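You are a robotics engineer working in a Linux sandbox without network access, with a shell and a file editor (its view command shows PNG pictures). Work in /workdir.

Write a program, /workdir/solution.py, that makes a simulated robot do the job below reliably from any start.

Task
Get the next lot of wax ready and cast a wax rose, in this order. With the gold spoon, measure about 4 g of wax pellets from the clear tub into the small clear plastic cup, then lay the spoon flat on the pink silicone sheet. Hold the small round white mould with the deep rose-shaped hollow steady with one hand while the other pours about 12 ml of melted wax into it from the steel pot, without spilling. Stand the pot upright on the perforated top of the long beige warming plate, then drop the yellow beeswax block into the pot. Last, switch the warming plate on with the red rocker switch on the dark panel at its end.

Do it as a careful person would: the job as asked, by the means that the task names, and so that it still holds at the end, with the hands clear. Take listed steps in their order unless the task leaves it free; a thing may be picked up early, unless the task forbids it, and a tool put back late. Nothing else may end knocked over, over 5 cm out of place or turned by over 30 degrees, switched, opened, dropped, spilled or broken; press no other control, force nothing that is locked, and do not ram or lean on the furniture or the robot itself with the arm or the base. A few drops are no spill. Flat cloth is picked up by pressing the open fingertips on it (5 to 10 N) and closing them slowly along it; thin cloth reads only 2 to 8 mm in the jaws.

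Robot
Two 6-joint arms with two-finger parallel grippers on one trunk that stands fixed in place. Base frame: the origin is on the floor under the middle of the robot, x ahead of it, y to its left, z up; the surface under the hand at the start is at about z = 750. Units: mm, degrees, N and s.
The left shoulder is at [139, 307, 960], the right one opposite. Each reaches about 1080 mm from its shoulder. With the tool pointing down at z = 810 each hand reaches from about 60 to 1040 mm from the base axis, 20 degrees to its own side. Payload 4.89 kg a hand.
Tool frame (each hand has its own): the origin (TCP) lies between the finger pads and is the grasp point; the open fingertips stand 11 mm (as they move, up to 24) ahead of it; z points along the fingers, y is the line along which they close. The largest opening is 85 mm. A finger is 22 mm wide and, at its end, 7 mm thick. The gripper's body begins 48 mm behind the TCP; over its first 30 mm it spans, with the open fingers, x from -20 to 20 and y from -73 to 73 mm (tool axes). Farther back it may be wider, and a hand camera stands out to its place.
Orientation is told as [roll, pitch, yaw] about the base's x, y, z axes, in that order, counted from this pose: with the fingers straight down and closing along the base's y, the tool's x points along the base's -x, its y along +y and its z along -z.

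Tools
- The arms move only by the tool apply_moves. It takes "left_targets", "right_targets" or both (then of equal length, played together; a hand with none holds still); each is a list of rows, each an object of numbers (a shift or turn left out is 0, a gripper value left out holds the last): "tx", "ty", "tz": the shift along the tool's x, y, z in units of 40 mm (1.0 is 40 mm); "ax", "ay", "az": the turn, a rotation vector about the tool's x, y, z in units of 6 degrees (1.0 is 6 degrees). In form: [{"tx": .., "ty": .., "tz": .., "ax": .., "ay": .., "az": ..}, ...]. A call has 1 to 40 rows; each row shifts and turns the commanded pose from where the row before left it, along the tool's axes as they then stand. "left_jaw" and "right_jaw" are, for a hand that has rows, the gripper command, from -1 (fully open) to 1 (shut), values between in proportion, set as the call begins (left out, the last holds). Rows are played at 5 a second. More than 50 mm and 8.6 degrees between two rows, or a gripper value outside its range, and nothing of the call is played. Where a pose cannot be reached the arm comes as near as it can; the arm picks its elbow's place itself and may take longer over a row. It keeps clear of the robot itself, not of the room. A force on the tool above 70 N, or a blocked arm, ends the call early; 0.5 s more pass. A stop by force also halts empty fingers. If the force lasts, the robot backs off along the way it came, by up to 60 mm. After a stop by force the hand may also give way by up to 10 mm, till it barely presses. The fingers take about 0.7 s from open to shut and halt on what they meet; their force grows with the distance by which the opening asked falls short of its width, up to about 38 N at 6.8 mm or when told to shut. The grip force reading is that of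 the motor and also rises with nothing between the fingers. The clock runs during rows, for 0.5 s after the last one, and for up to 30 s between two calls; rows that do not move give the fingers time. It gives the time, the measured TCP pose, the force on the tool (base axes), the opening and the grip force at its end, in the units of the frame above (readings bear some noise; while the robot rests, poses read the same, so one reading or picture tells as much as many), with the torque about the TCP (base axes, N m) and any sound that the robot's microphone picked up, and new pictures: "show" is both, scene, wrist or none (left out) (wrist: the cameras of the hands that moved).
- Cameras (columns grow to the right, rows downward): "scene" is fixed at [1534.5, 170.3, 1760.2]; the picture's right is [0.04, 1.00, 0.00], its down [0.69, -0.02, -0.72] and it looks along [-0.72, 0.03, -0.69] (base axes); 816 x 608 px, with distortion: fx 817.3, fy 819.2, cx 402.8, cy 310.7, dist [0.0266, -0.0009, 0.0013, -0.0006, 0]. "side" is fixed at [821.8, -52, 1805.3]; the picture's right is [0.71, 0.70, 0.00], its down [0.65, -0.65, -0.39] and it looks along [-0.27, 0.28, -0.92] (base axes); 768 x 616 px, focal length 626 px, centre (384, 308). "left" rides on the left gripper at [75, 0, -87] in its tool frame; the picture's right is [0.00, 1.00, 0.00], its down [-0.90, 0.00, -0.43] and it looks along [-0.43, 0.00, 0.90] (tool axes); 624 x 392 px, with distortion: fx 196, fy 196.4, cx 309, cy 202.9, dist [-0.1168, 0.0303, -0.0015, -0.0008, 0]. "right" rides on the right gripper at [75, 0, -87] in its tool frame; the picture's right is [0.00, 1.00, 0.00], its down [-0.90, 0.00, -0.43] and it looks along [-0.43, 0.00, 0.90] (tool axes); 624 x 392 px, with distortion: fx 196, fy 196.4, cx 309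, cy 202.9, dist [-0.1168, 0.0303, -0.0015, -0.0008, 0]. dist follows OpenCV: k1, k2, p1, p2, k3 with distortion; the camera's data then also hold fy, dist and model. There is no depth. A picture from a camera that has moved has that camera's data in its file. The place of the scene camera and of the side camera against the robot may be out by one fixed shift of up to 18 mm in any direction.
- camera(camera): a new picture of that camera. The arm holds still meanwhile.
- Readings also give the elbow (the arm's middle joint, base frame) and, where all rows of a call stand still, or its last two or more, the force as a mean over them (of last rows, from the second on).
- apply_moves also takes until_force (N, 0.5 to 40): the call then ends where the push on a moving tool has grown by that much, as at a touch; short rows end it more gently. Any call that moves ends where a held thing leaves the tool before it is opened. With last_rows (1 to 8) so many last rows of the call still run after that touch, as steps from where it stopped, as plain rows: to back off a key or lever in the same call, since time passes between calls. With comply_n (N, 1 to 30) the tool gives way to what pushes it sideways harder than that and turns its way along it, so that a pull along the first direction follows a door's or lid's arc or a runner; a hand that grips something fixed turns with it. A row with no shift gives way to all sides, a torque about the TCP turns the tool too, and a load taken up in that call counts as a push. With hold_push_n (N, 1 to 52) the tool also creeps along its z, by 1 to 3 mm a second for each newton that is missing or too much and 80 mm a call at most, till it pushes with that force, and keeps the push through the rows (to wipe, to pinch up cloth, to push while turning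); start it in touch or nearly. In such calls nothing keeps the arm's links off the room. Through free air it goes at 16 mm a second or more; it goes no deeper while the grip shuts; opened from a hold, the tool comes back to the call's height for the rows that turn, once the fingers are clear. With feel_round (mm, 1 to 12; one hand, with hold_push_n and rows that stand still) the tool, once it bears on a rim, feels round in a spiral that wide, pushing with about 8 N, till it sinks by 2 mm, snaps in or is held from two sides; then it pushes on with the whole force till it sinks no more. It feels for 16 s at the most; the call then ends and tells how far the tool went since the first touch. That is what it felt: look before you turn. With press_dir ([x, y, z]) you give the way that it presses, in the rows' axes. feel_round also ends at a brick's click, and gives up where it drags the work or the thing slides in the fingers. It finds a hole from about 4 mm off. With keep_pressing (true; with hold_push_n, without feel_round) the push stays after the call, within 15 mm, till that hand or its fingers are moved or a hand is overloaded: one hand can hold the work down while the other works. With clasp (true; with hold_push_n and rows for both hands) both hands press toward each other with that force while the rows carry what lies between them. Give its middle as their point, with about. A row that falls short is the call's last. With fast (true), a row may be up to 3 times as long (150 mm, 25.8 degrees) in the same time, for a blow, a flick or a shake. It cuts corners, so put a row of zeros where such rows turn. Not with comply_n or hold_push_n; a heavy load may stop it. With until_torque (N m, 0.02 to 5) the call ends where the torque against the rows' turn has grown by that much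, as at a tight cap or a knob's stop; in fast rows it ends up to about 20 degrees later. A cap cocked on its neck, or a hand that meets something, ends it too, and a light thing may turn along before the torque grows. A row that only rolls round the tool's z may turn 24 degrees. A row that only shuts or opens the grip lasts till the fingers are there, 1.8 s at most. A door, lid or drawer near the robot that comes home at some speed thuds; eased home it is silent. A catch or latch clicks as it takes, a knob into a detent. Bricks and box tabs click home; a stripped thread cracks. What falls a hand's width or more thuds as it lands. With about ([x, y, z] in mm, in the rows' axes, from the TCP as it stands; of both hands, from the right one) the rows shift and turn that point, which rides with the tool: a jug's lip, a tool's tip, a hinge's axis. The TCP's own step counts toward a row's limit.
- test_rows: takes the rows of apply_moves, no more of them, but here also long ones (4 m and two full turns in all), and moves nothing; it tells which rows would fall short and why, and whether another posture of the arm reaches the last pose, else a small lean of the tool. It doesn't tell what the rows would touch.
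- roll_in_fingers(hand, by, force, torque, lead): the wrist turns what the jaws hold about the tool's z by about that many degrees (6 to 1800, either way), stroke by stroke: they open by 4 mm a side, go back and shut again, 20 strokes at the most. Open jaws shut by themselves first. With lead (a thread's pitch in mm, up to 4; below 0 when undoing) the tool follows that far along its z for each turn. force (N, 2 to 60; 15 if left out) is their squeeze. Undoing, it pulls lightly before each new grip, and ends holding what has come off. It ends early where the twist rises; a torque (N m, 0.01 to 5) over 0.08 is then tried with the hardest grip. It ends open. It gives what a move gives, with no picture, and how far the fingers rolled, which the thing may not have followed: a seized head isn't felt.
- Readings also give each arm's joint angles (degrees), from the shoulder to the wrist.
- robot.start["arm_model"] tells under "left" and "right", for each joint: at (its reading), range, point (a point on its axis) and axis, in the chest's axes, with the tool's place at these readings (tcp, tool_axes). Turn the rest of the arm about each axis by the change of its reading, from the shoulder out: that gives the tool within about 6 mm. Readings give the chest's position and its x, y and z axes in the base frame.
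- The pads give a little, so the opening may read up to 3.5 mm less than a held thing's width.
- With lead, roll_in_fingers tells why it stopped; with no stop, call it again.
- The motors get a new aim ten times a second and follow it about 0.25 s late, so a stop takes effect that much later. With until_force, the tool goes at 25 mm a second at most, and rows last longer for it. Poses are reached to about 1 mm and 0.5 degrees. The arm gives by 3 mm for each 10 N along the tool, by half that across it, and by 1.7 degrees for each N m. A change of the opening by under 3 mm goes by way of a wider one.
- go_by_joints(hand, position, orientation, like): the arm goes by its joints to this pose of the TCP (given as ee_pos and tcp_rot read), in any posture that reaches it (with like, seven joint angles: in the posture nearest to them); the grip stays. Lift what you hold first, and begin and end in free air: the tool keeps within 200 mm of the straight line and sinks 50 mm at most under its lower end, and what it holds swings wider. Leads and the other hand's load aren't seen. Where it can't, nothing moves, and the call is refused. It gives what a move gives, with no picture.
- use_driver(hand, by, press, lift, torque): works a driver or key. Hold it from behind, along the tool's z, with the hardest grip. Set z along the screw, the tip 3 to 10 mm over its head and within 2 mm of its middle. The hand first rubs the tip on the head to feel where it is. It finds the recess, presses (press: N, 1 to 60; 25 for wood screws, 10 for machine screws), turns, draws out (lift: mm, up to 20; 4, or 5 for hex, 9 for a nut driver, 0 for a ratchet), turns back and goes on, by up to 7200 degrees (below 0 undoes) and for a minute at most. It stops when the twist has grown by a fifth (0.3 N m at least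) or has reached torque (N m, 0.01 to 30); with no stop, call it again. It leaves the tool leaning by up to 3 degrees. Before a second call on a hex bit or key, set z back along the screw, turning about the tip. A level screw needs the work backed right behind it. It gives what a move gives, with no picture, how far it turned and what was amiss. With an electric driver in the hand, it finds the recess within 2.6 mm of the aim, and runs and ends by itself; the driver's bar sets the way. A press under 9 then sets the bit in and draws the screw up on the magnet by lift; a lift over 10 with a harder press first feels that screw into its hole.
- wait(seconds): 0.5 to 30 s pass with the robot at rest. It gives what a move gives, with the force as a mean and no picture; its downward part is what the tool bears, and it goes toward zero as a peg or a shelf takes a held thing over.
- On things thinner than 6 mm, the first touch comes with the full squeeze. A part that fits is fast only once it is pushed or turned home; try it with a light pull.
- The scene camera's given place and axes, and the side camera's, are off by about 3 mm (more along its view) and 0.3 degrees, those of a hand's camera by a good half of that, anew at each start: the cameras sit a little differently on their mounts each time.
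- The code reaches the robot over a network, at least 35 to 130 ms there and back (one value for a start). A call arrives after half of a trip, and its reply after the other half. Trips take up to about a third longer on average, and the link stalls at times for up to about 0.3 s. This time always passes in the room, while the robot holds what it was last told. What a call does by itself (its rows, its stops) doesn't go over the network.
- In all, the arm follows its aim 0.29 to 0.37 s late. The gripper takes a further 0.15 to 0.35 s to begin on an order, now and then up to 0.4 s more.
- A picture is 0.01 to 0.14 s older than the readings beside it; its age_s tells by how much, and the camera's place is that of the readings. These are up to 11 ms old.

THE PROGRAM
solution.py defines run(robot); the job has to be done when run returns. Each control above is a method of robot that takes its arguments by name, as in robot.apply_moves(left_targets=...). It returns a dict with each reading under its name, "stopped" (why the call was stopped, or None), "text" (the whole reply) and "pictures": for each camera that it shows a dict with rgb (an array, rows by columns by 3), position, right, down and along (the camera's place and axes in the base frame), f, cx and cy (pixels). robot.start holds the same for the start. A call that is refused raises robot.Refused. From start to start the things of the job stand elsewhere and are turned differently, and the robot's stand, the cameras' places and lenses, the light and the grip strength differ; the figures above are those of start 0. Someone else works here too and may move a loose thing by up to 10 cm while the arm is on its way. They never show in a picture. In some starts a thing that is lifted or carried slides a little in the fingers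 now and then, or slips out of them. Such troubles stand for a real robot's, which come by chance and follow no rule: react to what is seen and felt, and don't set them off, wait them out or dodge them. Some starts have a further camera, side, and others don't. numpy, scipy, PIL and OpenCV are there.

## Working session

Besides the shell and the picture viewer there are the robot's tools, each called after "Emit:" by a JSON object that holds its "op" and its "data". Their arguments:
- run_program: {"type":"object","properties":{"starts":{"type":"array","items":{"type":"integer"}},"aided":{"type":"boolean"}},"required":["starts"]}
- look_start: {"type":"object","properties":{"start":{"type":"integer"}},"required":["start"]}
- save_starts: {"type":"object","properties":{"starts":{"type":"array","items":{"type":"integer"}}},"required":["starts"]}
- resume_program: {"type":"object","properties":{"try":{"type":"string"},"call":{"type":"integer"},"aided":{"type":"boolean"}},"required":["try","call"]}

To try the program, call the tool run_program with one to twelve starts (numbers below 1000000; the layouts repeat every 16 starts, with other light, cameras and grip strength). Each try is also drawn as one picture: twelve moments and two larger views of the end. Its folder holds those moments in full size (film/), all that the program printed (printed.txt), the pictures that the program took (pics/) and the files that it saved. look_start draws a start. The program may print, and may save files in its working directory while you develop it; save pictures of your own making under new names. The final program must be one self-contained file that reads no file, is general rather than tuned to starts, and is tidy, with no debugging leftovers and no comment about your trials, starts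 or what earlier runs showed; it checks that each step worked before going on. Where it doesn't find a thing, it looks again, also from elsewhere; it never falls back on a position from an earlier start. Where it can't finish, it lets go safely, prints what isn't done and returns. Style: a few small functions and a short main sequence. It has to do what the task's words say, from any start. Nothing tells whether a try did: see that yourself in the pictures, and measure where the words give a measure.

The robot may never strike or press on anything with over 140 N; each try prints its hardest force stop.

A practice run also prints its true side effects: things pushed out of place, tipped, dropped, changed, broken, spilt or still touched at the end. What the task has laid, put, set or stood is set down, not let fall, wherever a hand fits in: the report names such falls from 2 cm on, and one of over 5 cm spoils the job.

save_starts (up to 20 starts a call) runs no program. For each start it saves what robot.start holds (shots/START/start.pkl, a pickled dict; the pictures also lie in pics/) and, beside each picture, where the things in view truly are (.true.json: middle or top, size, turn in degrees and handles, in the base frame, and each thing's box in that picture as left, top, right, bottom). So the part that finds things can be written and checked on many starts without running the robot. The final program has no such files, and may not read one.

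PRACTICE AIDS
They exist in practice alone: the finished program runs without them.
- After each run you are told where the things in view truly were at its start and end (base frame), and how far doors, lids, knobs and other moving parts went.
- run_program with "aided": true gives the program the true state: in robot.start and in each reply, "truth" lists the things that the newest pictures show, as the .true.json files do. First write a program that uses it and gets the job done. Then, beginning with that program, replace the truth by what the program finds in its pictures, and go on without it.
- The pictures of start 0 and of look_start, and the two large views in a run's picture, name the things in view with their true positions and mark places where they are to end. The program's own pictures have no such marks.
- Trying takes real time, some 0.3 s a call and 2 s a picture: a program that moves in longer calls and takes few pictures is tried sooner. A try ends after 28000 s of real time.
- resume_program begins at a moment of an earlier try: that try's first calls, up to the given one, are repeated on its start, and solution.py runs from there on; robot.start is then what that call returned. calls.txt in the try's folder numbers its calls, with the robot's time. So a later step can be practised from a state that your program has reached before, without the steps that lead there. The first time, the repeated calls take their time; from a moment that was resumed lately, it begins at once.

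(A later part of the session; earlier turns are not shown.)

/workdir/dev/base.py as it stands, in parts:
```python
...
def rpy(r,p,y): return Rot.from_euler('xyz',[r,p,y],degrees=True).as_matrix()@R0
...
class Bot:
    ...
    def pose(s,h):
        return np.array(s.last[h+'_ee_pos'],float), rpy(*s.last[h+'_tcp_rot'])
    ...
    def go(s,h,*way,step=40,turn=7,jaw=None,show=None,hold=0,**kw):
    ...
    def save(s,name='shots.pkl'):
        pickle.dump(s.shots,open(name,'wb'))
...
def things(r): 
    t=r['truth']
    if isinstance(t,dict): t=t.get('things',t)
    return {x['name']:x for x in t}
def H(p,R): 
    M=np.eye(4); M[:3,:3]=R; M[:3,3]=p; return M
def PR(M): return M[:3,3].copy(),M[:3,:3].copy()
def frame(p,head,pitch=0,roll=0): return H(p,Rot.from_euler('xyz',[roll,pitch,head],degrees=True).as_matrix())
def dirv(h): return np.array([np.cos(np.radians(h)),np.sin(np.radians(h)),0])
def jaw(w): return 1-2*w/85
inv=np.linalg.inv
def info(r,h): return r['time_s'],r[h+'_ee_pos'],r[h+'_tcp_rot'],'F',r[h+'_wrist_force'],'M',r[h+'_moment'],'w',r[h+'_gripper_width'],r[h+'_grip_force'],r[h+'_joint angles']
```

```bash
cd /workdir; cat dev/kin.py; cat dev/cam.py; cat dev/mont.py; cat dev/truth.py; cat /tmp/e2.py; ls runs/006_start4 runs/006_start4/pics | head -120
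```

```text
import numpy as np
UP=np.array([0,0,1.])
def dot(a,b): return (a*b).sum(-1)
def posture(hand,T,flip=1):
    """T (...,4,4) -> joints (...,6), points dict"""
    s=1 if hand=='left' else -1
    base=np.array([60,420*s,960.]); t=T[...,:3,2]; x=T[...,:3,0]
    w=T[...,:3,3]-242*t; d=w-base
    phi=np.arctan2(d[...,1],d[...,0])+s*np.arcsin(np.clip(134/np.hypot(d[...,0],d[...,1]),0,1))
    r=np.stack([np.cos(phi),np.sin(phi),0*phi],-1); n=s*np.cross(r,UP)
    a=flip*s*np.cross(n,t); a/=np.linalg.norm(a,axis=-1,keepdims=True)
    v=w-100*a-134*n-base; L=np.linalg.norm(v,axis=-1)
    bend=np.arccos(np.clip((L**2-425**2-392**2)/(2*425*392),-1,1))
    lean=np.arctan2(dot(v,r),v[...,2])-np.arctan2(392*np.sin(bend),425+392*np.cos(bend))
    beta=np.arctan2(dot(a,r),a[...,2])
    q=np.degrees(np.stack([-s*phi,lean,bend,lean+bend-beta+np.pi/2,flip*np.arccos(dot(t,n)),s*np.arctan2(dot(np.cross(a,x),t),-dot(a,x))],-1))
    q[...,3]=(q[...,3]+76)%360-76
    elbow=base+425*(np.sin(lean)[...,None]*r+np.cos(lean)[...,None]*UP)
    return q,dict(base=base+0*w,n=n,elbow=elbow,w1=base+v,w1b=w-100*a,w2=w,a=a)
LO=np.array([-170,-95,2,-66,-170,-175.]); HI=np.array([170,112,164,273,170,175.])
def hand_balls(w):
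    B=[(0,0,-75,34),(0,0,-105,39),(0,0,-140,39),(0,0,-175,41),(0,0,-210,42),(0,0,-255,43),(-42,0,-100,24),(80,0,-98,21),(52,0,-112,10)]
    for s in(-1,1): B+=[(0,s*(w/2+4),4,11),(0,s*(w/2+10),-18,15),(0,s*(w/2+14),-40,19),(0,s*42,-66,23)]
    return np.array(B,float)
def carry(T,B):
    c=np.einsum('...ij,nj->...ni',T[...,:3,:3],B[:,:3])+T[...,None,:3,3]
    return np.concatenate([c,np.broadcast_to(B[:,3:],c.shape[:-1]+(1,))],-1)
def arm_balls(P):
    def rod(a,b,r,n):
        c=a[...,None,:]+np.linspace(0,1,n)[:,None]*(b-a)[...,None,:]
        return np.concatenate([c,np.full(c.shape[:-1]+(1,),r)],-1)
    n=P['n']
    return np.concatenate([rod(P['w2'],P['w1b']-15*P['a'],43,4),rod(P['w1b'],P['w1']-10*n,43,4),rod(P['w1'],P['elbow'],46,8),rod(P['elbow'],P['elbow']+150*n,62,3),rod(P['elbow']+138*n,P['base']+138*n,58,7)],-2)
def room_gap(B,obs):
    d=np.maximum(np.abs(B[...,None,:2]-obs[:,:2])-obs[:,2:4],0)
    h=np.maximum(np.linalg.norm(d,axis=-1)-obs[:,4],0)
    return (np.hypot(h,np.maximum(B[...,None,2]-obs[:,5],0))-B[...,None,3])
def ball_gap(A,B):
    return (np.linalg.norm(A[...,:,None,:3]-B[...,None,:,:3],axis=-1)-A[...,:,None,3]-B[...,None,:,3]).min((-1,-2))
def room(plate):
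    x,y=plate[:2]
    R=[(11,16,82,146,0,815),(0,0,55,100,0,860),(200,-400,310,280,0,800),(100,-850,120,100,0,880),(400,200,130,150,0,1050),(215,420,0,0,65,960),(40,520,0,0,90,830),(-36,374,0,0,55,775),(450,-200,60,250,0,900)]
    return np.array([(x+a,y+b,*c) for a,b,*c in R]+[(800,0,540,1500,0,750),(50,0,125,545,0,800),(-20,0,0,0,30,2000)],float)
def joint_slack(q):
    s=np.minimum(q-LO,HI-q); s[...,2]=np.minimum(q[...,2]-20,HI[2]-q[...,2]); s[...,4]=np.minimum(abs(q[...,4])-15,165-abs(q[...,4]))
    return s.min(-1)
a=np.radians(np.arange(0,360,15))
POT=np.array([(r*np.cos(t),r*np.sin(t),z,s) for r,z,s in[(61,57,7),(49,32,9),(41,10,10)] for t in a]+[(-x,0,z,14) for x,z in[(80,60),(102,60),(102,42)]]+[(x,0,57+x*.085,14) for x in(130,155,178)],float)
import numpy as np, cv2, json, pickle
def load(path):
    path=path.replace('.png','')
    p={k:(np.array(v) if isinstance(v,list) else v) for k,v in json.load(open(path+'.json')).items()}
    p['rgb']=cv2.imread(path+'.png')[:,:,::-1].copy(); return p
def project(p,X):
    X=np.asarray(X,float)-p['position']
    z=X@p['along']; x=X@p['right']/z; y=X@p['down']/z
    k1,k2,p1,p2,k3=p.get('dist',np.zeros(5)); r=x*x+y*y; g=1+r*(k1+r*(k2+r*k3))
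    u=p['f']*(x*g+2*p1*x*y+p2*(r+2*x*x))+p['cx']; v=p.get('fy',p['f'])*(y*g+p1*(r+2*y*y)+2*p2*x*y)+p['cy']
    return np.where((z>1)[...,None],np.stack([u,v],-1),-1e4)
def ray(p,uv):
    uv=np.asarray(uv,float); K=np.array([[p['f'],0,p['cx']],[0,p.get('fy',p['f']),p['cy']],[0,0,1]])
    n=cv2.undistortPointsIter(uv.reshape(-1,1,2),K,np.array(p.get('dist',np.zeros(5)),float),None,None,(3,50,1e-7)).reshape(uv.shape)
    return n[...,:1]*p['right']+n[...,1:]*p['down']+p['along']
def hit(p,uv,z):
    d=ray(p,uv); return p['position']+d*((z-p['position'][2])/d[...,2:])
def tri(obs):
    A=np.zeros((3,3));b=np.zeros(3)
    for p,uv in obs:
        d=ray(p,uv); d/=np.linalg.norm(d); M=np.eye(3)-np.outer(d,d); A+=M; b+=M@p['position']
    X=np.linalg.solve(A,b); return X,[np.round(project(p,X)-uv,1) for p,uv in obs]
def plane(p,c,u,v,hu,hv,res,grid=None):
    a=np.arange(-hu,hu,res); b=np.arange(-hv,hv,res)
    X=np.asarray(c,float)+a[None,:,None]*np.asarray(u,float)+b[:,None,None]*np.asarray(v,float)
    m=project(p,X).astype(np.float32)
    im=cv2.remap(p['rgb'],m[...,0],m[...,1],cv2.INTER_CUBIC)[:,:,::-1].copy()
    if grid:
        for t in np.arange(-(hu//grid)*grid,hu,grid):
            x=int(round((t+hu)/res)); cv2.line(im,(x,0),(x,6),(0,0,255),1); cv2.putText(im,'%g'%t,(x-8,18),0,.33,(0,0,255),1)
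            for s in np.arange(-(hv//grid)*grid,hv,grid): cv2.circle(im,(x,int(round((s+hv)/res))),1,(0,0,255),-1)
        for s in np.arange(-(hv//grid)*grid,hv,grid): cv2.putText(im,'%g'%s,(0,int((s+hv)/res)+4),0,.33,(0,0,255),1)
    return im
def top(p,c,hu,hv,res,grid=None): return plane(p,c,[0,1,0],[1,0,0],hu,hv,res,grid)
import sys,cv2,numpy as np
def mont(ims,cols,out,scale=1,labels=None):
    h=max(i.shape[0] for i in ims); w=max(i.shape[1] for i in ims)
    rows=(len(ims)+cols-1)//cols
    M=np.zeros((rows*int(h*scale),cols*int(w*scale),3),np.uint8)
    for k,i in enumerate(ims):
        if i.ndim==2: i=np.dstack([i]*3)
        i=cv2.resize(i,None,fx=scale,fy=scale,interpolation=cv2.INTER_CUBIC)[:int(h*scale),:int(w*scale)].copy()
        if labels: cv2.putText(i,str(labels[k]),(4,14),0,.5,(0,255,255),1)
        y,x=(k//cols)*int(h*scale),(k%cols)*int(w*scale)
        M[y:y+i.shape[0],x:x+i.shape[1]]=i
    cv2.imwrite(out,M)
if __name__=='__main__':
    out,cols,scale=sys.argv[1],int(sys.argv[2]),float(sys.argv[3]); crop=None; fs=sys.argv[4:]
    if ',' in fs[0]: crop=list(map(int,fs[0].split(','))); fs=fs[1:]
    ims=[cv2.imread(f) for f in fs]
    if crop: ims=[i[crop[1]:crop[3],crop[0]:crop[2]] for i in ims]
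    mont(ims,cols,out,scale,[f.split('/')[-1] for f in fs])
import json,glob,numpy as np
def truth(i):
    T={}
    for f in glob.glob(f'/workdir/shots/{i}/pics/*.true.json'):
        for t in json.load(open(f))['things']: T[t['name']]=t
    return T
def run(robot):
    t0=time.time()
    b=Bot(robot); T=things(robot.start); h='left'
    b.go('right',([450,-350,1100],rpy(0,0,0)),step=48)
    s=T['gold wax spoon']; head=s['yaw']+180
    S=frame(np.array(s['centre'])+60*dirv(head)+[0,0,4],head)
    al=np.radians(0)
    Rg=np.array([[np.cos(al),0,np.sin(al)],[0,-1,0],[np.sin(al),0,-np.cos(al)]]).T
    G=H(np.array([-103,0,-4])-Rg[:,2]*21,Rg)
    up=lambda M,z: H([0,0,z],np.eye(3))@M
    r=b.go(h,PR(up(S@G,100)),PR(up(S@G,8)),jaw=jaw(22),hold=1); print(info(r,h))
    r=b.go(h,PR(up(S@G,-5)),step=1.5,until_force=2); print(info(r,h))
    r=b.go(h,hold=6,jaw=1); print(info(r,h))
    G=inv(S)@H(*b.pose(h)); print(G)
    r=b.go(h,PR(up(S@G,100)),show='wrist'); print(info(r,h),things(r).get('gold wax spoon'),time.time()-t0)
    if r['stopped']: return
    for k in range(2):
        T.update(things(r))
        c=np.array(T['tub of wax pellets']['centre'],float); c[2]=0
        hd=-80
        W=lambda u,z,pi: PR(frame(c+u*dirv(hd)+[0,0,z],hd,pi)@G)
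        r=b.go(h,W(-5,870,30),W(-5,840,55),show='wrist'); print(info(r,h))
        T.update(things(r)); c=np.array(T['tub of wax pellets']['centre'],float); c[2]=0
        r=b.go(h,W(-5,840,55),W(-5,790,55),step=15); 
        r=b.go(h,W(8,769,55),step=5,show='wrist' if k==0 else None); print(info(r,h))
        r=b.go(h,W(20,768,41),step=6,turn=3,show='wrist' if k==0 else None); print(info(r,h))
        r=b.go(h,W(22,780,34),W(22,795,25),step=6,turn=3,show='wrist' if k==0 else None); print(info(r,h))
        r=b.go(h,W(22,815,10),W(22,840,0),step=10,turn=4,show='wrist'); print(info(r,h)); print(r['truth'][:3])
        T.update(things(r)); c=np.array(T['small weighing cup']['centre'],float); c[2]=0
        r=b.go(h,W(-3,840,0),step=20,show='wrist')
        T.update(things(r)); c=np.array(T['small weighing cup']['centre'],float); c[2]=0
        r=b.go(h,W(-3,840,0),W(-3,808,0),step=15)
        r=b.go(h,W(-3,800,25),W(-3,795,45),step=12,turn=5,show='wrist' if k==0 else None)
        r=b.go(h,W(-3,792,70),step=12,turn=5,hold=3,show='wrist'); print(info(r,h))
        r=b.go(h,W(-3,830,60),W(35,830,10),show='wrist'); print(r['truth'][:4],time.time()-t0)
    b.save()
runs/006_start4:
calls.txt
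film
film.png
pics
printed.txt
shots.pkl
solution.py

runs/006_start4/pics:
000_left.json
000_left.png
000_right.json
000_right.png
000_scene.json
000_scene.png
000_side.json
000_side.png
003_right.json
003_right.png
013_right.json
013_right.png
040_left.json
040_left.png
043_left.json
043_left.png
045_right.json
045_right.png
045_scene.json
045_scene.png
046_right.json
046_right.png
047_left.json
047_left.png
048_right.json
048_right.png
050_left.json
050_left.png
051_right.json
051_right.png
052_left.json
052_left.png
053_right.json
053_right.png
054_left.json
054_left.png
056_right.json
056_right.png
057_left.json
057_left.png
058_right.json
058_right.png
059_left.json
059_left.png
060_right.json
060_right.png
062_left.json
062_left.png
063_right.json
063_right.png
064_left.json
064_left.png
065_right.json
065_right.png
065_scene.json
065_scene.png
066_left.json
066_left.png
067_right.json
067_right.png
068_left.json
068_left.png
```

```bash
cd /workdir; P=runs/006_start4/pics; python dev/mont.py /tmp/a.png 3 1 $P/013_right.png $P/046_right.png $P/047_left.png $P/053_right.png $P/054_left.png $P/058_right.png $P/059_left.png $P/063_right.png $P/064_left.png $P/067_right.png $P/068_left.png; cut -c1-400 runs/006_start4/printed.txt | head -50
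```

```text
{'stopped': None, 'text': 'every row is in reach', 'every row is in reach': '', 'pictures': {}}
{'stopped': None, 'text': 'right hand would fall short: row 1, 2, 3 (row 1: joint 3 at its end (1 is at the shoulder); short by 934.0 mm and 0.0 degrees; another posture of the arm reaches the last pose)', 'right hand would fall short': 'row 1, 2, 3 (row 1: joint 3 at its end (1 is at the shoulder); short by 934.0 mm and 0.0 degrees; another posture of the arm reaches the last pose)', 'pictures': 
(3.8, [553.6, -102.7, 896.4], [0.0, 30.0, -97.0], 'F', [0.1, -0.7, -0.1], 'M', [0.02, 0.0, 0.0], 'w', 55.0, 0.0, [7.4, 16.7, 0.0, 117.9, 142.7, 61.1, 106.5])
(5.8, [554.2, -100.8, 817.6], [0.0, 29.9, -96.9], 'F', [0.3, -0.3, -0.1], 'M', [-0.03, -0.03, -0.02], 'w', 55.0, 0.1, [7.6, 26.3, 0.0, 120.5, 155.1, 61.1, 106.6])
(8.5, [554.1, -100.9, 817.6], [0.1, 29.9, -96.9], 'F', [-0.8, -0.7, 0.0], 'M', [-0.01, 0.03, -0.01], 'w', 33.5, 36.0, [7.6, 26.3, 0.0, 120.6, 155.1, 61.1, 106.6]) {'name': 'steel melting pot', 'centre': [561.0, -44.0, 788.0], 'size': [307.0, 148.0, 76.0], 'yaw': -97.0, 'tilt': 0, 'foot_top_z': [750.0, 826.0], 'handles': [[549.0, -143.0, 819.0]]}
10 (9.8, [553.9, -101.5, 827.5], [0.0, 29.7, -96.9], 'F', [0.4, -0.2, -2.0], 'M', [-0.13, 0.02, 0.05], 'w', 33.5, 35.3, [7.6, 24.9, 0.0, 120.3, 153.4, 61.3, 106.6]) {'name': 'steel melting pot', 'centre': [561.0, -47.0, 794.0], 'size': [307.0, 148.0, 76.0], 'yaw': -97.0, 'tilt': 4, 'foot_top_z': [745.0, 844.0], 'handles': [[549.0, -143.0, 833.0]]}
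20 (11.1, [554.2, -100.4, 837.2], [0.0, 29.7, -96.9], 'F', [0.2, 1.0, -2.4], 'M', [-0.11, 0.01, 0.03], 'w', 33.5, 35.3, [7.7, 23.8, 0.0, 119.9, 151.9, 61.3, 106.8]) {'name': 'steel melting pot', 'centre': [561.0, -48.0, 801.0], 'size': [307.0, 148.0, 76.0], 'yaw': -97.0, 'tilt': 9, 'foot_top_z': [739.0, 863.0], 'handles': [[549.0, -141.0, 848.0]]}
30 (12.4, [555.3, -100.9, 848.8], [0.3, 30.2, -96.7], 'F', [0.8, -0.4, -1.1], 'M', [-0.1, 0.06, 0.0], 'w', 33.5, 35.7, [7.5, 22.5, 0.0, 119.7, 150.7, 60.9, 106.5]) {'name': 'steel melting pot', 'centre': [562.0, -52.0, 809.0], 'size': [307.0, 148.0, 76.0], 'yaw': -97.0, 'tilt': 15, 'foot_top_z': [732.0, 886.0], 'handles': [[551.0, -139.0, 865.0]]}
45 (13.8, [555.0, -101.1, 863.2], [0.4, 30.0, -96.8], 'F', [0.7, 0.9, -1.6], 'M', [-0.12, 0.0, -0.03], 'w', 33.5, 35.9, [7.6, 20.6, 0.0, 119.3, 148.5, 61.1, 106.7]) {'name': 'steel melting pot', 'centre': [561.0, -57.0, 819.0], 'size': [307.0, 148.0, 76.0], 'yaw': -97.0, 'tilt': 23, 'foot_top_z': [723.0, 915.0], 'handles': [[551.0, -135.0, 887.0]]}
70 (15.5, [553.5, -101.0, 887.7], [0.3, 29.9, -96.8], 'F', [0.0, 0.8, -1.9], 'M', [-0.16, 0.01, 0.02], 'w', 33.5, 35.3, [7.6, 17.7, 0.0, 118.3, 144.5, 61.2, 106.7]) {'name': 'steel melting pot', 'centre': [559.0, -57.0, 843.0], 'size': [307.0, 148.0, 76.0], 'yaw': -97.0, 'tilt': 24, 'foot_top_z': [746.0, 940.0], 'handles': [[549.0, -135.0, 912.0]]}
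full [-0.1   -0.115 -2.19  -0.158  0.023 -0.012] [0.564 0.61  0.522 0.018 0.014 0.019] lag1 -0.03 42.92936444282532
(42.9, [537.6, -509.6, 927.6], [0.0, 29.9, -45.0], 'F', [0.2, 0.0, -2.1], 'M', [-0.12, -0.12, 0.02], 'w', 33.5, 36.2, [-30.4, 18.7, 0.0, 98.0, 87.7, 82.8, 12.7])
(48.0, [445.3, -253.3, 850.6], [0.3, 62.0, 75.2], 'F', [0.8, -0.3, 0.0], 'M', [-0.02, -0.01, 0.01], 'w', 85.2, 0.0, [34.6, 49.6, 0.0, 96.3, 178.1, 33.6, 127.2])
(50.5, [430.4, -307.1, 773.0], [0.3, 62.0, 75.3], 'F', [-0.2, -0.9, 0.2], 'M', [0.03, 0.03, -0.03], 'w', 85.2, 0.1, [39.2, 61.9, 0.0, 86.6, 186.1, 36.3, 133.9])
(53.2, [430.4, -307.0, 772.9], [0.3, 62.0, 75.3], 'F', [1.1, 0.2, 0.0], 'M', [0.01, -0.01, 0.01], 'w', 65.7, 20.6, [39.2, 62.0, 0.0, 86.6, 186.2, 36.3, 133.9]) {'name': 'white rose mould', 'centre': [429.0, -312.0, 768.0], 'size': [66.0, 66.0, 36.0], 'yaw': -104.0, 'tilt': 0, 'foot_top_z': [750.0, 786.0]}
(59.7, [459.2, -415.2, 869.0], [-49.2, 20.5, -67.0], 'F', [-0.3, 0.2, -2.6], 'M', [-0.04, -0.17, 0.02], 'w', 33.5, 35.6, [-10.7, 28.3, 0.0, 99.3, 76.5, 103.2, 53.2]) {'name': 'steel melting pot', 'centre': [405.0, -406.0, 838.0], 'size': [307.0, 148.0, 76.0], 'yaw': -27.0, 'tilt': 50, 'foot_top_z': [717.0, 959.0], 'handles': [[495.0, -427.0, 886.0]]}
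50 (62.5, [463.1, -412.0, 869.8], [-54.1, 18.9, -69.0], 'F', [-0.3, 0.9, -0.3], 'M', [0.09, -0.13, -0.05], 'w', 33.1, 35.5, [-9.5, 31.1, 0.0, 96.2, 72.3, 104.3, 57.3]) {'name': 'steel melting pot', 'centre': [408.0, -404.0, 841.0], 'size': [307.0, 148.0, 76.0], 'yaw': -27.0, 'tilt': 54, 'foot_top_z': [723.0, 960.0], 'handles': [[500.0, -423.0, 885.0]]} chest axes: [[1.0, 0.0, 0.0], [0.0, 1.0, 0.0]
54 (65.0, [466.1, -409.9, 870.2], [-57.8, 17.0, -70.1], 'F', [0.5, -0.1, -1.9], 'M', [-0.02, -0.16, 0.01], 'w', 33.1, 35.9, [-8.5, 33.3, 0.0, 93.9, 69.0, 105.4, 60.8]) {'name': 'steel melting pot', 'centre': [409.0, -404.0, 844.0], 'size': [307.0, 148.0, 76.0], 'yaw': -26.0, 'tilt': 57, 'foot_top_z': [727.0, 961.0], 'handles': [[504.0, -420.0, 885.0]]} chest axes: [[1.0, 0.0, 0.0], [0.0, 1.0, 0.0]
57 (67.4, [468.5, -407.5, 870.1], [-60.5, 15.8, -70.6], 'F', [0.9, -0.4, -2.2], 'M', [-0.04, -0.2, 0.01], 'w', 33.1, 35.4, [-7.7, 35.0, 0.0, 92.2, 66.7, 106.1, 63.0]) {'name': 'steel melting pot', 'centre': [411.0, -402.0, 845.0], 'size': [307.0, 148.0, 76.0], 'yaw': -25.0, 'tilt': 60, 'foot_top_z': [730.0, 961.0], 'handles': [[507.0, -417.0, 883.0]]} chest axes: [[1.0, 0.0, 0.0], [0.0, 1.0, 0.0],
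60 (70.0, [470.9, -405.2, 869.8], [-63.3, 14.4, -71.3], 'F', [0.0, 0.0, -2.6], 'M', [-0.01, -0.19, -0.01], 'w', 33.1, 36.0, [-7.0, 36.8, 0.0, 90.3, 64.0, 106.7, 65.7]) {'name': 'steel melting pot', 'centre': [412.0, -401.0, 847.0], 'size': [307.0, 148.0, 76.0], 'yaw': -24.0, 'tilt': 63, 'foot_top_z': [734.0, 960.0], 'handles': [[510.0, -415.0, 882.0]]} chest axes: [[1.0, 0.0, 0.0], [0.0, 1.0, 0.0]
62 (72.2, [473.0, -403.0, 869.8], [-65.2, 13.6, -71.7], 'F', [-0.1, 0.2, -0.7], 'M', [-0.01, -0.18, -0.03], 'w', 33.1, 35.7, [-6.5, 38.1, 0.0, 88.9, 62.2, 106.9, 67.3]) {'name': 'steel melting pot', 'centre': [414.0, -400.0, 849.0], 'size': [307.0, 148.0, 76.0], 'yaw': -24.0, 'tilt': 64, 'foot_top_z': [737.0, 960.0], 'handles': [[512.0, -412.0, 881.0]]} chest axes: [[1.0, 0.0, 0.0], [0.0, 1.0, 0.0
64 (74.4, [474.1, -402.8, 869.0], [-67.1, 12.6, -72.2], 'F', [0.2, 0.4, -2.0], 'M', [-0.05, -0.16, 0.0], 'w', 33.1, 35.6, [-6.2, 39.3, 0.0, 87.7, 60.5, 107.3, 69.1]) {'name': 'steel melting pot', 'centre': [414.0, -400.0, 849.0], 'size': [307.0, 148.0, 76.0], 'yaw': -23.0, 'tilt': 66, 'foot_top_z': [740.0, 958.0], 'handles': [[514.0, -411.0, 880.0]]} chest axes: [[1.0, 0.0, 0.0], [0.0, 1.0, 0.0], 
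66 (76.6, [475.6, -400.3, 868.2], [-69.1, 11.8, -73.1], 'F', [-0.8, -0.1, -1.3], 'M', [-0.01, -0.14, 0.0], 'w', 33.1, 35.6, [-5.9, 40.7, 0.0, 86.4, 58.5, 107.2, 70.8]) {'name': 'steel melting pot', 'centre': [415.0, -397.0, 850.0], 'size': [307.0, 148.0, 76.0], 'yaw': -23.0, 'tilt': 68, 'foot_top_z': [743.0, 957.0], 'handles': [[515.0, -409.0, 878.0]]} chest axes: [[1.0, 0.0, 0.0], [0.0, 1.0, 0.0]
68 (78.8, [477.2, -398.3, 868.5], [-70.5, 11.1, -72.8], 'F', [0.4, -0.2, -1.7], 'M', [-0.03, -0.13, 0.0], 'w', 33.1, 35.9, [-5.4, 41.7, 0.0, 85.3, 57.1, 107.6, 71.9]) {'name': 'steel melting pot', 'centre': [417.0, -396.0, 851.0], 'size': [307.0, 148.0, 76.0], 'yaw': -23.0, 'tilt': 70, 'foot_top_z': [746.0, 957.0], 'handles': [[517.0, -407.0, 878.0]]} chest axes: [[1.0, 0.0, 0.0], [0.0, 1.0, 0.0],
after [-0.195 -0.155 -1.61  -0.08  -0.071  0.011] [0.504 0.459 0.504 0.023 0.025 0.026] lag1 -0.18 54.547115325927734
426.15884923934937
```

View /tmp/a.png

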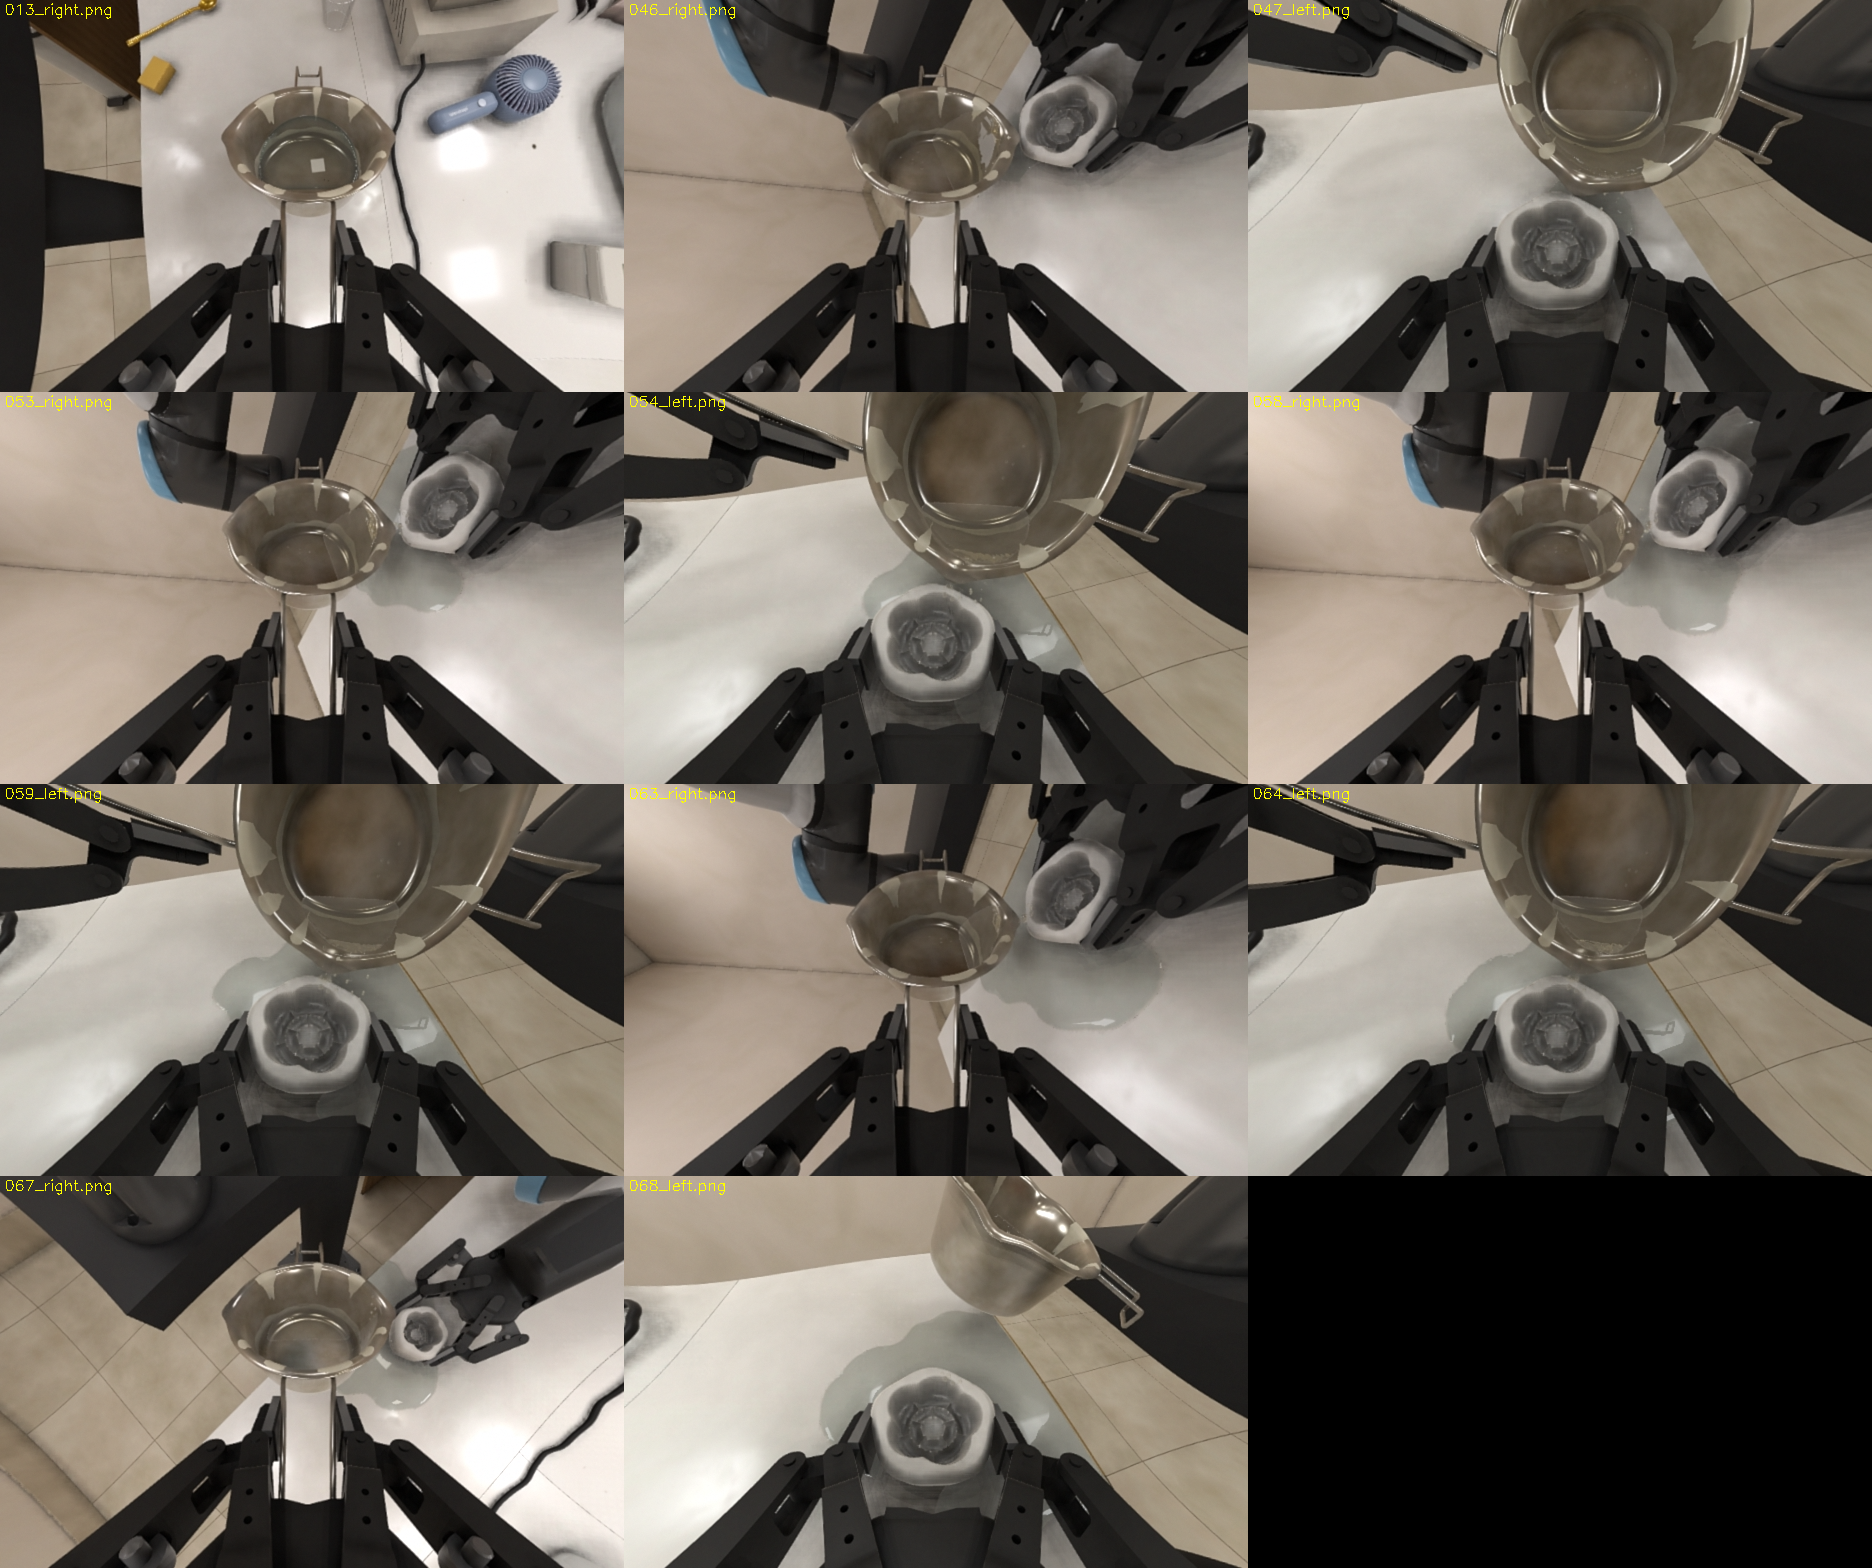

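View /workdir/start0/pics/000_scene.png

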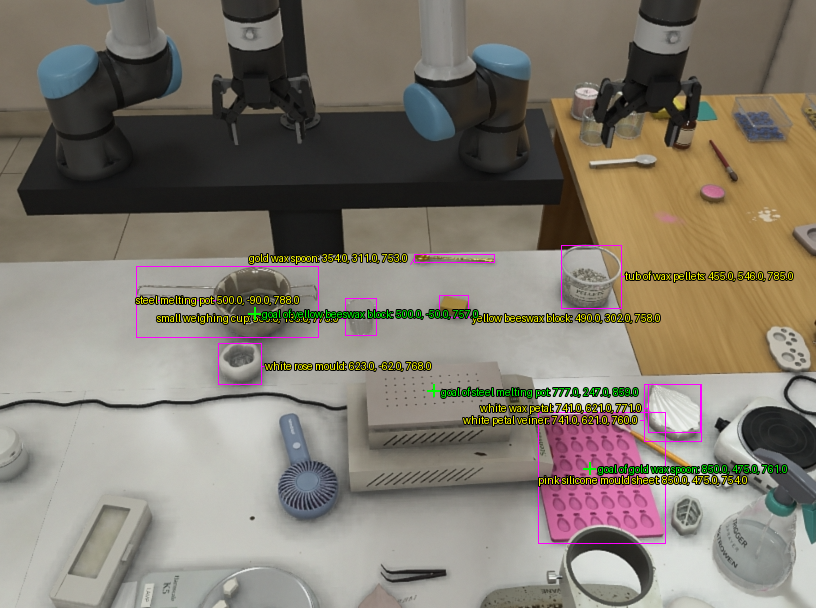

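```bash
cd /workdir; cat > /tmp/e4.py <<'EOF'
def run(robot):
    t0=time.time()
    b=Bot(robot); T=things(robot.start); h='right'; g='left'
    up=lambda M,z: H([0,0,z],np.eye(3))@M
    def potframe(s):
        c=np.array(s['centre'])-38*dirv(s['yaw']); c[2]=750; return frame(c,s['yaw'])
    pot=lambda r:(lambda s:s and (s['centre'],s['yaw'],s['tilt'],s['foot_top_z']))(things(r).get('steel melting pot'))
    for k,(rr,zz,lean) in enumerate([(77,49,30),(73,49,30),(70,49,30)]):
        P=potframe(T['steel melting pot'])
        R=rpy(0,lean,0); G=H(np.array([rr,0,zz]),R); B=H([0,0,-70],np.eye(3))
        r=b.go(h,PR(P@G@B),jaw=jaw(52),show='wrist'); T.update(things(r)); P=potframe(T['steel melting pot']); print('before',pot(r))
        r=b.go(h,PR(P@G@B),PR(P@G),step=20,hold=1); print(info(r,h),pot(r))
        r=b.go(h,hold=6,jaw=1,show='wrist'); print(info(r,h),pot(r))
        G=inv(P)@H(*b.pose(h))
        r=b.go(h,PR(up(P@G,35)),step=7,hold=2,show='wrist'); print('lifted',info(r,h),pot(r))
        if r['stopped']: break
        r=b.go(h,PR(up(P@G,0)),step=7); 
        r=b.go(h,hold=4,jaw=jaw(52))
        r=b.go(h,PR(P@G@B),step=25,show='wrist'); T.update(things(r)); print('down',pot(r))
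    print(time.time()-t0, time.time())
    b.save()
EOF
cat dev/base.py /tmp/e4.py > solution.py
```

```text
(no output)
```

Emit:
{"op": "run_program", "data": {"starts": [4,20], "aided": true}}

```text
start 4: the program ran to its end; ended at 41 s after 21 calls; force stops 0; side effects: none; picture: runs/007_start4/film.png
truly, at the start (base frame, mm): gold wax spoon middle [386.0, 240.0, 752.0], turned -160.0 degrees; tub of wax pellets middle [502.0, 519.0, 785.0], turned -132.0 degrees; small weighing cup middle [633.0, 211.0, 773.0], turned 123.0 degrees; pink silicone mould sheet middle [849.0, 475.0, 754.0], turned -89.0 degrees; steel melting pot middle [561.0, -44.0, 788.0], turned -97.0 degrees; white rose mould middle [429.0, -312.0, 768.0], turned -104.0 degrees; warming plate top top [776.0, 248.0, 859.0], turned -90.0 degrees; yellow beeswax block middle [363.0, 147.0, 758.0], turned 56.0 degrees; red warming plate switch middle [837.0, 412.0, 781.0], turned to -10.0 degrees (shut -10.0, open 10.0); warming plate cord middle [699.0, -240.0, 757.0]; warming plate middle [788.0, 263.0, 804.0], turned -88.0 degrees; fan button middle [804.0, 41.0, 779.0], slid to -0.0 (shut 0.0, open 2.0); white wax petal middle [741.0, 621.0, 771.0], turned -73.0 degrees
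truly, at the end (base frame, mm): gold wax spoon middle [386.0, 240.0, 752.0], turned -160.0 degrees; tub of wax pellets middle [502.0, 519.0, 785.0], turned -132.0 degrees; small weighing cup middle [633.0, 211.0, 773.0], turned 123.0 degrees; pink silicone mould sheet middle [849.0, 475.0, 754.0], turned -89.0 degrees; steel melting pot middle [561.0, -46.0, 788.0], turned -97.0 degrees; white rose mould middle [429.0, -312.0, 768.0], turned -104.0 degrees; warming plate top top [776.0, 248.0, 859.0], turned -90.0 degrees; yellow beeswax block middle [363.0, 147.0, 758.0], turned 56.0 degrees; red warming plate switch middle [837.0, 412.0, 781.0], turned to -10.0 degrees (shut -10.0, open 10.0); warming plate cord middle [699.0, -240.0, 757.0]; fan button middle [804.0, 41.0, 779.0], slid to -0.0 (shut 0.0, open 2.0); blue hand fan middle [825.0, 47.0, 768.0], turned -74.0 degrees; fan rotor middle [873.0, 61.0, 768.0], turned to 0.0 degrees (shut 0.0, open 360.0); dial middle [800.0, -390.0, 798.0], turned to 0.0 degrees (shut 0.0, open 355.0); kitchen timer middle [800.0, -390.0, 767.0], turned -90.0 degrees; top drawer unit drawer middle [608.0, -380.0, 554.0], slid to 0.0 (shut 0.0, open 535.0)
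truly, parts that move: red warming plate switch turns from -10 (shut) to 10 (open) degrees: -10 at the start, -10 to -10 on the way, -10 at the end; fan button slides from 0 (shut) to 2 (open) mm: -0 at the start, -0 to -0 on the way, -0 at the end; dial turns from 0 (shut) to 355 (open) degrees: 0 at the start, 0 to 0 on the way, 0 at the end; fan rotor turns from 0 (shut) to 360 (open) degrees: 0 at the start, 0 to 0 on the way, 0 at the end; top drawer unit drawer slides from 0 (shut) to 535 (open) mm: 0 at the start, 0 to 0 on the way, 0 at the end
before ([561.0, -44.0, 788.0], -97.0, 0, [750.0, 826.0])
(5.7, [556.7, -81.8, 800.2], [0.1, 29.9, -96.8], 'F', [0.3, -0.3, -0.1], 'M', [-0.03, -0.03, -0.02], 'w', 52.2, 0.1, [9.7, 29.7, 0.0, 119.2, 158.3, 61.5, 109.0]) ([561.0, -44.0, 788.0], -97.0, 0, [750.0, 826.0])
(8.2, [556.6, -81.9, 800.2], [0.1, 29.9, -96.8], 'F', [-0.9, -0.7, 0.2], 'M', [0.0, 0.07, -0.01], 'w', 35.5, 36.0, [9.7, 29.7, 0.0, 119.2, 158.2, 61.5, 109.0]) ([561.0, -44.0, 788.0], -97.0, 0, [750.0, 826.0])
lifted (10.5, [556.4, -81.7, 835.1], [0.1, 29.6, -96.8], 'F', [0.1, -0.2, -2.1], 'M', [-0.15, 0.03, -0.02], 'w', 35.2, 35.4, [9.8, 25.2, 0.0, 118.4, 153.0, 61.8, 109.1]) ([561.0, -48.0, 817.0], -97.0, 11, [752.0, 883.0])
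down ([562.0, -43.0, 788.0], -97.0, 0, [750.0, 826.0])
before ([562.0, -43.0, 788.0], -97.0, 0, [750.0, 826.0])
(18.6, [557.3, -78.7, 798.1], [-0.1, 29.9, -97.3], 'F', [-0.4, -0.4, 0.1], 'M', [0.01, 0.05, -0.02], 'w', 51.8, 0.0, [10.0, 30.2, 0.0, 118.9, 158.7, 61.5, 109.7]) ([562.0, -43.0, 788.0], -97.0, 0, [750.0, 826.0])
(21.1, [557.3, -78.8, 798.2], [-0.1, 30.0, -97.2], 'F', [0.0, -0.2, 0.2], 'M', [0.03, 0.0, -0.02], 'w', 35.6, 35.7, [10.0, 30.1, 0.0, 118.9, 158.7, 61.5, 109.7]) ([561.0, -43.0, 788.0], -97.0, 0, [750.0, 826.0])
lifted (23.2, [558.9, -78.8, 832.8], [-0.2, 29.9, -97.3], 'F', [0.3, 0.4, -2.9], 'M', [-0.17, 0.02, -0.01], 'w', 35.3, 34.9, [10.0, 25.8, 0.0, 118.0, 153.2, 61.5, 109.6]) ([563.0, -46.0, 819.0], -97.0, 8, [761.0, 877.0])
off right [-0.8 -0.9  2. ] 0.3
down ([561.0, -44.0, 788.0], -97.0, 0, [750.0, 826.0])
before ([561.0, -44.0, 788.0], -97.0, 0, [750.0, 826.0])
(31.3, [557.5, -76.5, 798.1], [0.0, 29.9, -96.7], 'F', [0.8, 0.0, 0.2], 'M', [0.01, -0.01, 0.01], 'w', 52.0, 0.0, [10.3, 30.3, 0.0, 118.6, 158.5, 61.6, 109.4]) ([561.0, -44.0, 788.0], -97.0, 0, [750.0, 826.0])
(33.8, [557.6, -76.6, 798.3], [0.0, 29.9, -96.8], 'F', [-0.1, -0.5, 1.0], 'M', [0.01, 0.06, -0.02], 'w', 36.6, 35.6, [10.3, 30.3, 0.0, 118.6, 158.5, 61.6, 109.5]) ([561.0, -44.0, 788.0], -97.0, 0, [750.0, 826.0])
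lifted (36.0, [557.9, -77.2, 833.8], [-0.1, 29.8, -96.8], 'F', [-0.9, 0.1, -3.1], 'M', [-0.16, 0.04, -0.01], 'w', 36.6, 35.9, [10.2, 25.7, 0.0, 117.8, 153.0, 61.6, 109.4]) ([562.0, -46.0, 822.0], -97.0, 3, [776.0, 869.0])
off right [0.5 1.5 1.8] 0.2
down ([561.0, -46.0, 788.0], -97.0, 0, [750.0, 826.0])
99.54548358917236 1797963262.8775332

start 20: the program ran to its end; ended at 41 s after 21 calls; force stops 0; side effects: none; picture: runs/007_start20/film.png
truly, at the start (base frame, mm): gold wax spoon middle [386.0, 240.0, 752.0], turned -160.0 degrees; tub of wax pellets middle [502.0, 519.0, 785.0], turned -132.0 degrees; small weighing cup middle [633.0, 211.0, 773.0], turned 123.0 degrees; pink silicone mould sheet middle [850.0, 475.0, 754.0], turned -89.0 degrees; steel melting pot middle [561.0, -44.0, 788.0], turned -97.0 degrees; white rose mould middle [429.0, -312.0, 768.0], turned -104.0 degrees; warming plate top top [777.0, 247.0, 859.0], turned -90.0 degrees; yellow beeswax block middle [363.0, 147.0, 758.0], turned 56.0 degrees; red warming plate switch middle [837.0, 412.0, 781.0], turned to -10.0 degrees (shut -10.0, open 10.0); warming plate minus key middle [727.0, 407.0, 781.0], slid to -0.0 (shut 0.0, open 2.0); white wax petal middle [741.0, 621.0, 771.0], turned -73.0 degrees; warming plate plus key middle [752.0, 408.0, 781.0], slid to -0.0 (shut 0.0, open 2.0); white petal veiner middle [741.0, 621.0, 760.0], turned -73.0 degrees; warming plate cord middle [699.0, -240.0, 757.0]; hot plate knob middle [785.0, 688.0, 773.0], turned to 0.0 degrees (shut 0.0, open 240.0); orange modelling tool middle [817.0, 588.0, 760.0], turned -132.0 degrees
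truly, at the end (base frame, mm): gold wax spoon middle [386.0, 240.0, 752.0], turned -160.0 degrees; tub of wax pellets middle [502.0, 519.0, 785.0], turned -132.0 degrees; small weighing cup middle [633.0, 211.0, 773.0], turned 123.0 degrees; pink silicone mould sheet middle [850.0, 475.0, 754.0], turned -89.0 degrees; steel melting pot middle [563.0, -42.0, 788.0], turned -97.0 degrees; white rose mould middle [429.0, -312.0, 768.0], turned -104.0 degrees; warming plate top top [777.0, 247.0, 859.0], turned -90.0 degrees; yellow beeswax block middle [363.0, 147.0, 758.0], turned 56.0 degrees; red warming plate switch middle [837.0, 412.0, 781.0], turned to -10.0 degrees (shut -10.0, open 10.0); warming plate cord middle [699.0, -240.0, 757.0]; fan button middle [804.0, 41.0, 779.0], slid to -0.0 (shut 0.0, open 2.0); blue hand fan middle [825.0, 47.0, 768.0], turned -74.0 degrees; warming plate minus key middle [727.0, 407.0, 781.0], slid to -0.0 (shut 0.0, open 2.0); white wax petal middle [741.0, 621.0, 771.0], turned -73.0 degrees; warming plate plus key middle [752.0, 408.0, 781.0], slid to -0.0 (shut 0.0, open 2.0); fan rotor middle [873.0, 61.0, 768.0], turned to 0.0 degrees (shut 0.0, open 360.0)
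truly, parts that move: red warming plate switch turns from -10 (shut) to 10 (open) degrees: -10 at the start, -10 to -10 on the way, -10 at the end; warming plate minus key slides from 0 (shut) to 2 (open) mm: -0 at the start, -0 to -0 on the way, -0 at the end; warming plate plus key slides from 0 (shut) to 2 (open) mm: -0 at the start, -0 to -0 on the way, -0 at the end; hot plate knob turns from 0 (shut) to 240 (open) degrees: 0 at the start, 0 to 0 on the way, 0 at the end; fan button slides from 0 (shut) to 2 (open) mm: -0 at the start, -0 to -0 on the way, -0 at the end; fan rotor turns from 0 (shut) to 360 (open) degrees: 0 at the start, 0 to 0 on the way, 0 at the end
before ([561.0, -44.0, 788.0], -97.0, 0, [750.0, 826.0])
(5.7, [556.3, -82.2, 799.7], [0.0, 29.8, -96.7], 'F', [-0.1, -0.4, 0.7], 'M', [0.0, 0.03, 0.01], 'w', 52.4, 0.0, [9.7, 29.7, 0.0, 119.1, 158.0, 61.5, 108.7]) ([561.0, -44.0, 788.0], -97.0, 0, [750.0, 826.0])
(8.2, [556.3, -82.2, 799.7], [0.0, 29.8, -96.9], 'F', [0.5, 0.4, 0.6], 'M', [0.01, -0.01, 0.0], 'w', 35.2, 31.8, [9.7, 29.7, 0.0, 119.2, 158.3, 61.5, 109.0]) ([561.0, -44.0, 788.0], -97.0, 0, [750.0, 826.0])
lifted (10.5, [556.7, -81.2, 834.8], [0.0, 29.6, -96.9], 'F', [-0.4, -0.4, -2.0], 'M', [-0.19, 0.01, -0.02], 'w', 35.1, 32.0, [9.9, 25.3, 0.0, 118.3, 152.9, 61.8, 109.1]) ([561.0, -47.0, 818.0], -97.0, 10, [755.0, 881.0])
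down ([562.0, -43.0, 788.0], -97.0, 0, [750.0, 826.0])
before ([562.0, -43.0, 788.0], -97.0, 0, [750.0, 826.0])
(18.5, [558.8, -78.7, 799.5], [0.0, 29.9, -96.9], 'F', [0.1, 0.2, 0.9], 'M', [-0.01, 0.04, -0.03], 'w', 52.6, 0.0, [10.0, 30.1, 0.0, 118.6, 158.2, 61.5, 109.3]) ([562.0, -43.0, 788.0], -97.0, 0, [750.0, 826.0])
(21.2, [558.8, -78.7, 799.6], [0.0, 30.0, -97.0], 'F', [-0.6, -0.5, 0.2], 'M', [0.04, -0.01, 0.0], 'w', 35.8, 31.8, [10.0, 30.1, 0.0, 118.7, 158.3, 61.5, 109.4]) ([563.0, -43.0, 788.0], -96.0, 0, [750.0, 826.0])
lifted (23.5, [558.2, -78.7, 834.7], [0.0, 29.7, -97.0], 'F', [0.6, 0.1, -1.4], 'M', [-0.14, 0.0, -0.02], 'w', 35.7, 31.8, [10.1, 25.5, 0.0, 117.9, 153.0, 61.7, 109.5]) ([562.0, -47.0, 819.0], -97.0, 10, [754.0, 883.0])
down ([563.0, -44.0, 788.0], -97.0, 0, [750.0, 826.0])
before ([563.0, -44.0, 788.0], -97.0, 0, [750.0, 826.0])
(31.4, [559.0, -74.7, 798.8], [0.0, 30.1, -97.0], 'F', [-0.1, -0.6, -0.2], 'M', [-0.02, -0.02, 0.02], 'w', 52.2, 0.1, [10.4, 30.4, 0.0, 118.4, 158.6, 61.5, 109.9]) ([563.0, -44.0, 788.0], -97.0, 0, [750.0, 826.0])
(33.7, [559.0, -74.8, 798.6], [0.0, 30.0, -97.0], 'F', [-0.9, -0.7, -0.3], 'M', [0.0, 0.01, -0.01], 'w', 36.3, 31.8, [10.4, 30.4, 0.0, 118.4, 158.7, 61.5, 109.9]) ([563.0, -42.0, 788.0], -97.0, 0, [750.0, 826.0])
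lifted (35.9, [559.4, -74.2, 833.4], [0.1, 29.8, -97.0], 'F', [0.3, 0.3, -1.3], 'M', [-0.15, 0.01, 0.03], 'w', 36.3, 32.0, [10.5, 26.0, 0.0, 117.6, 153.5, 61.7, 110.0]) ([563.0, -43.0, 821.0], -97.0, 3, [775.0, 868.0])
down ([563.0, -42.0, 788.0], -97.0, 0, [750.0, 826.0])
100.30662083625793 1797963263.9327338
```

```bash
cd /workdir; P=runs/007_start4/pics; ls $P | grep png | tr '\n' ' '; python dev/mont.py /tmp/a.png 3 2 160,30,460,300 $P/001_right.png $P/003_right.png $P/004_right.png $P/015_right.png $P/017_right.png $P/018_right.png
```

```text
000_left.png 000_right.png 000_scene.png 000_side.png 001_right.png 004_right.png 005_right.png 009_right.png 010_right.png 013_right.png 014_right.png 018_right.png 019_right.png 022_right.png 023_right.png 027_right.png [ WARN:0@0.023] global loadsave.cpp:275 findDecoder imread_('runs/007_start4/pics/003_right.png'): can't open/read file: check file path/integrity
[ WARN:0@0.033] global loadsave.cpp:275 findDecoder imread_('runs/007_start4/pics/015_right.png'): can't open/read file: check file path/integrity
[ WARN:0@0.033] global loadsave.cpp:275 findDecoder imread_('runs/007_start4/pics/017_right.png'): can't open/read file: check file path/integrity
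Traceback (most recent call last):
  File "/workdir/dev/mont.py", line 17, in <module>
    if crop: ims=[i[crop[1]:crop[3],crop[0]:crop[2]] for i in ims]
                  ~^^^^^^^^^^^^^^^^^^^^^^^^^^^^^^^^^
TypeError: 'NoneType' object is not subscriptable
```

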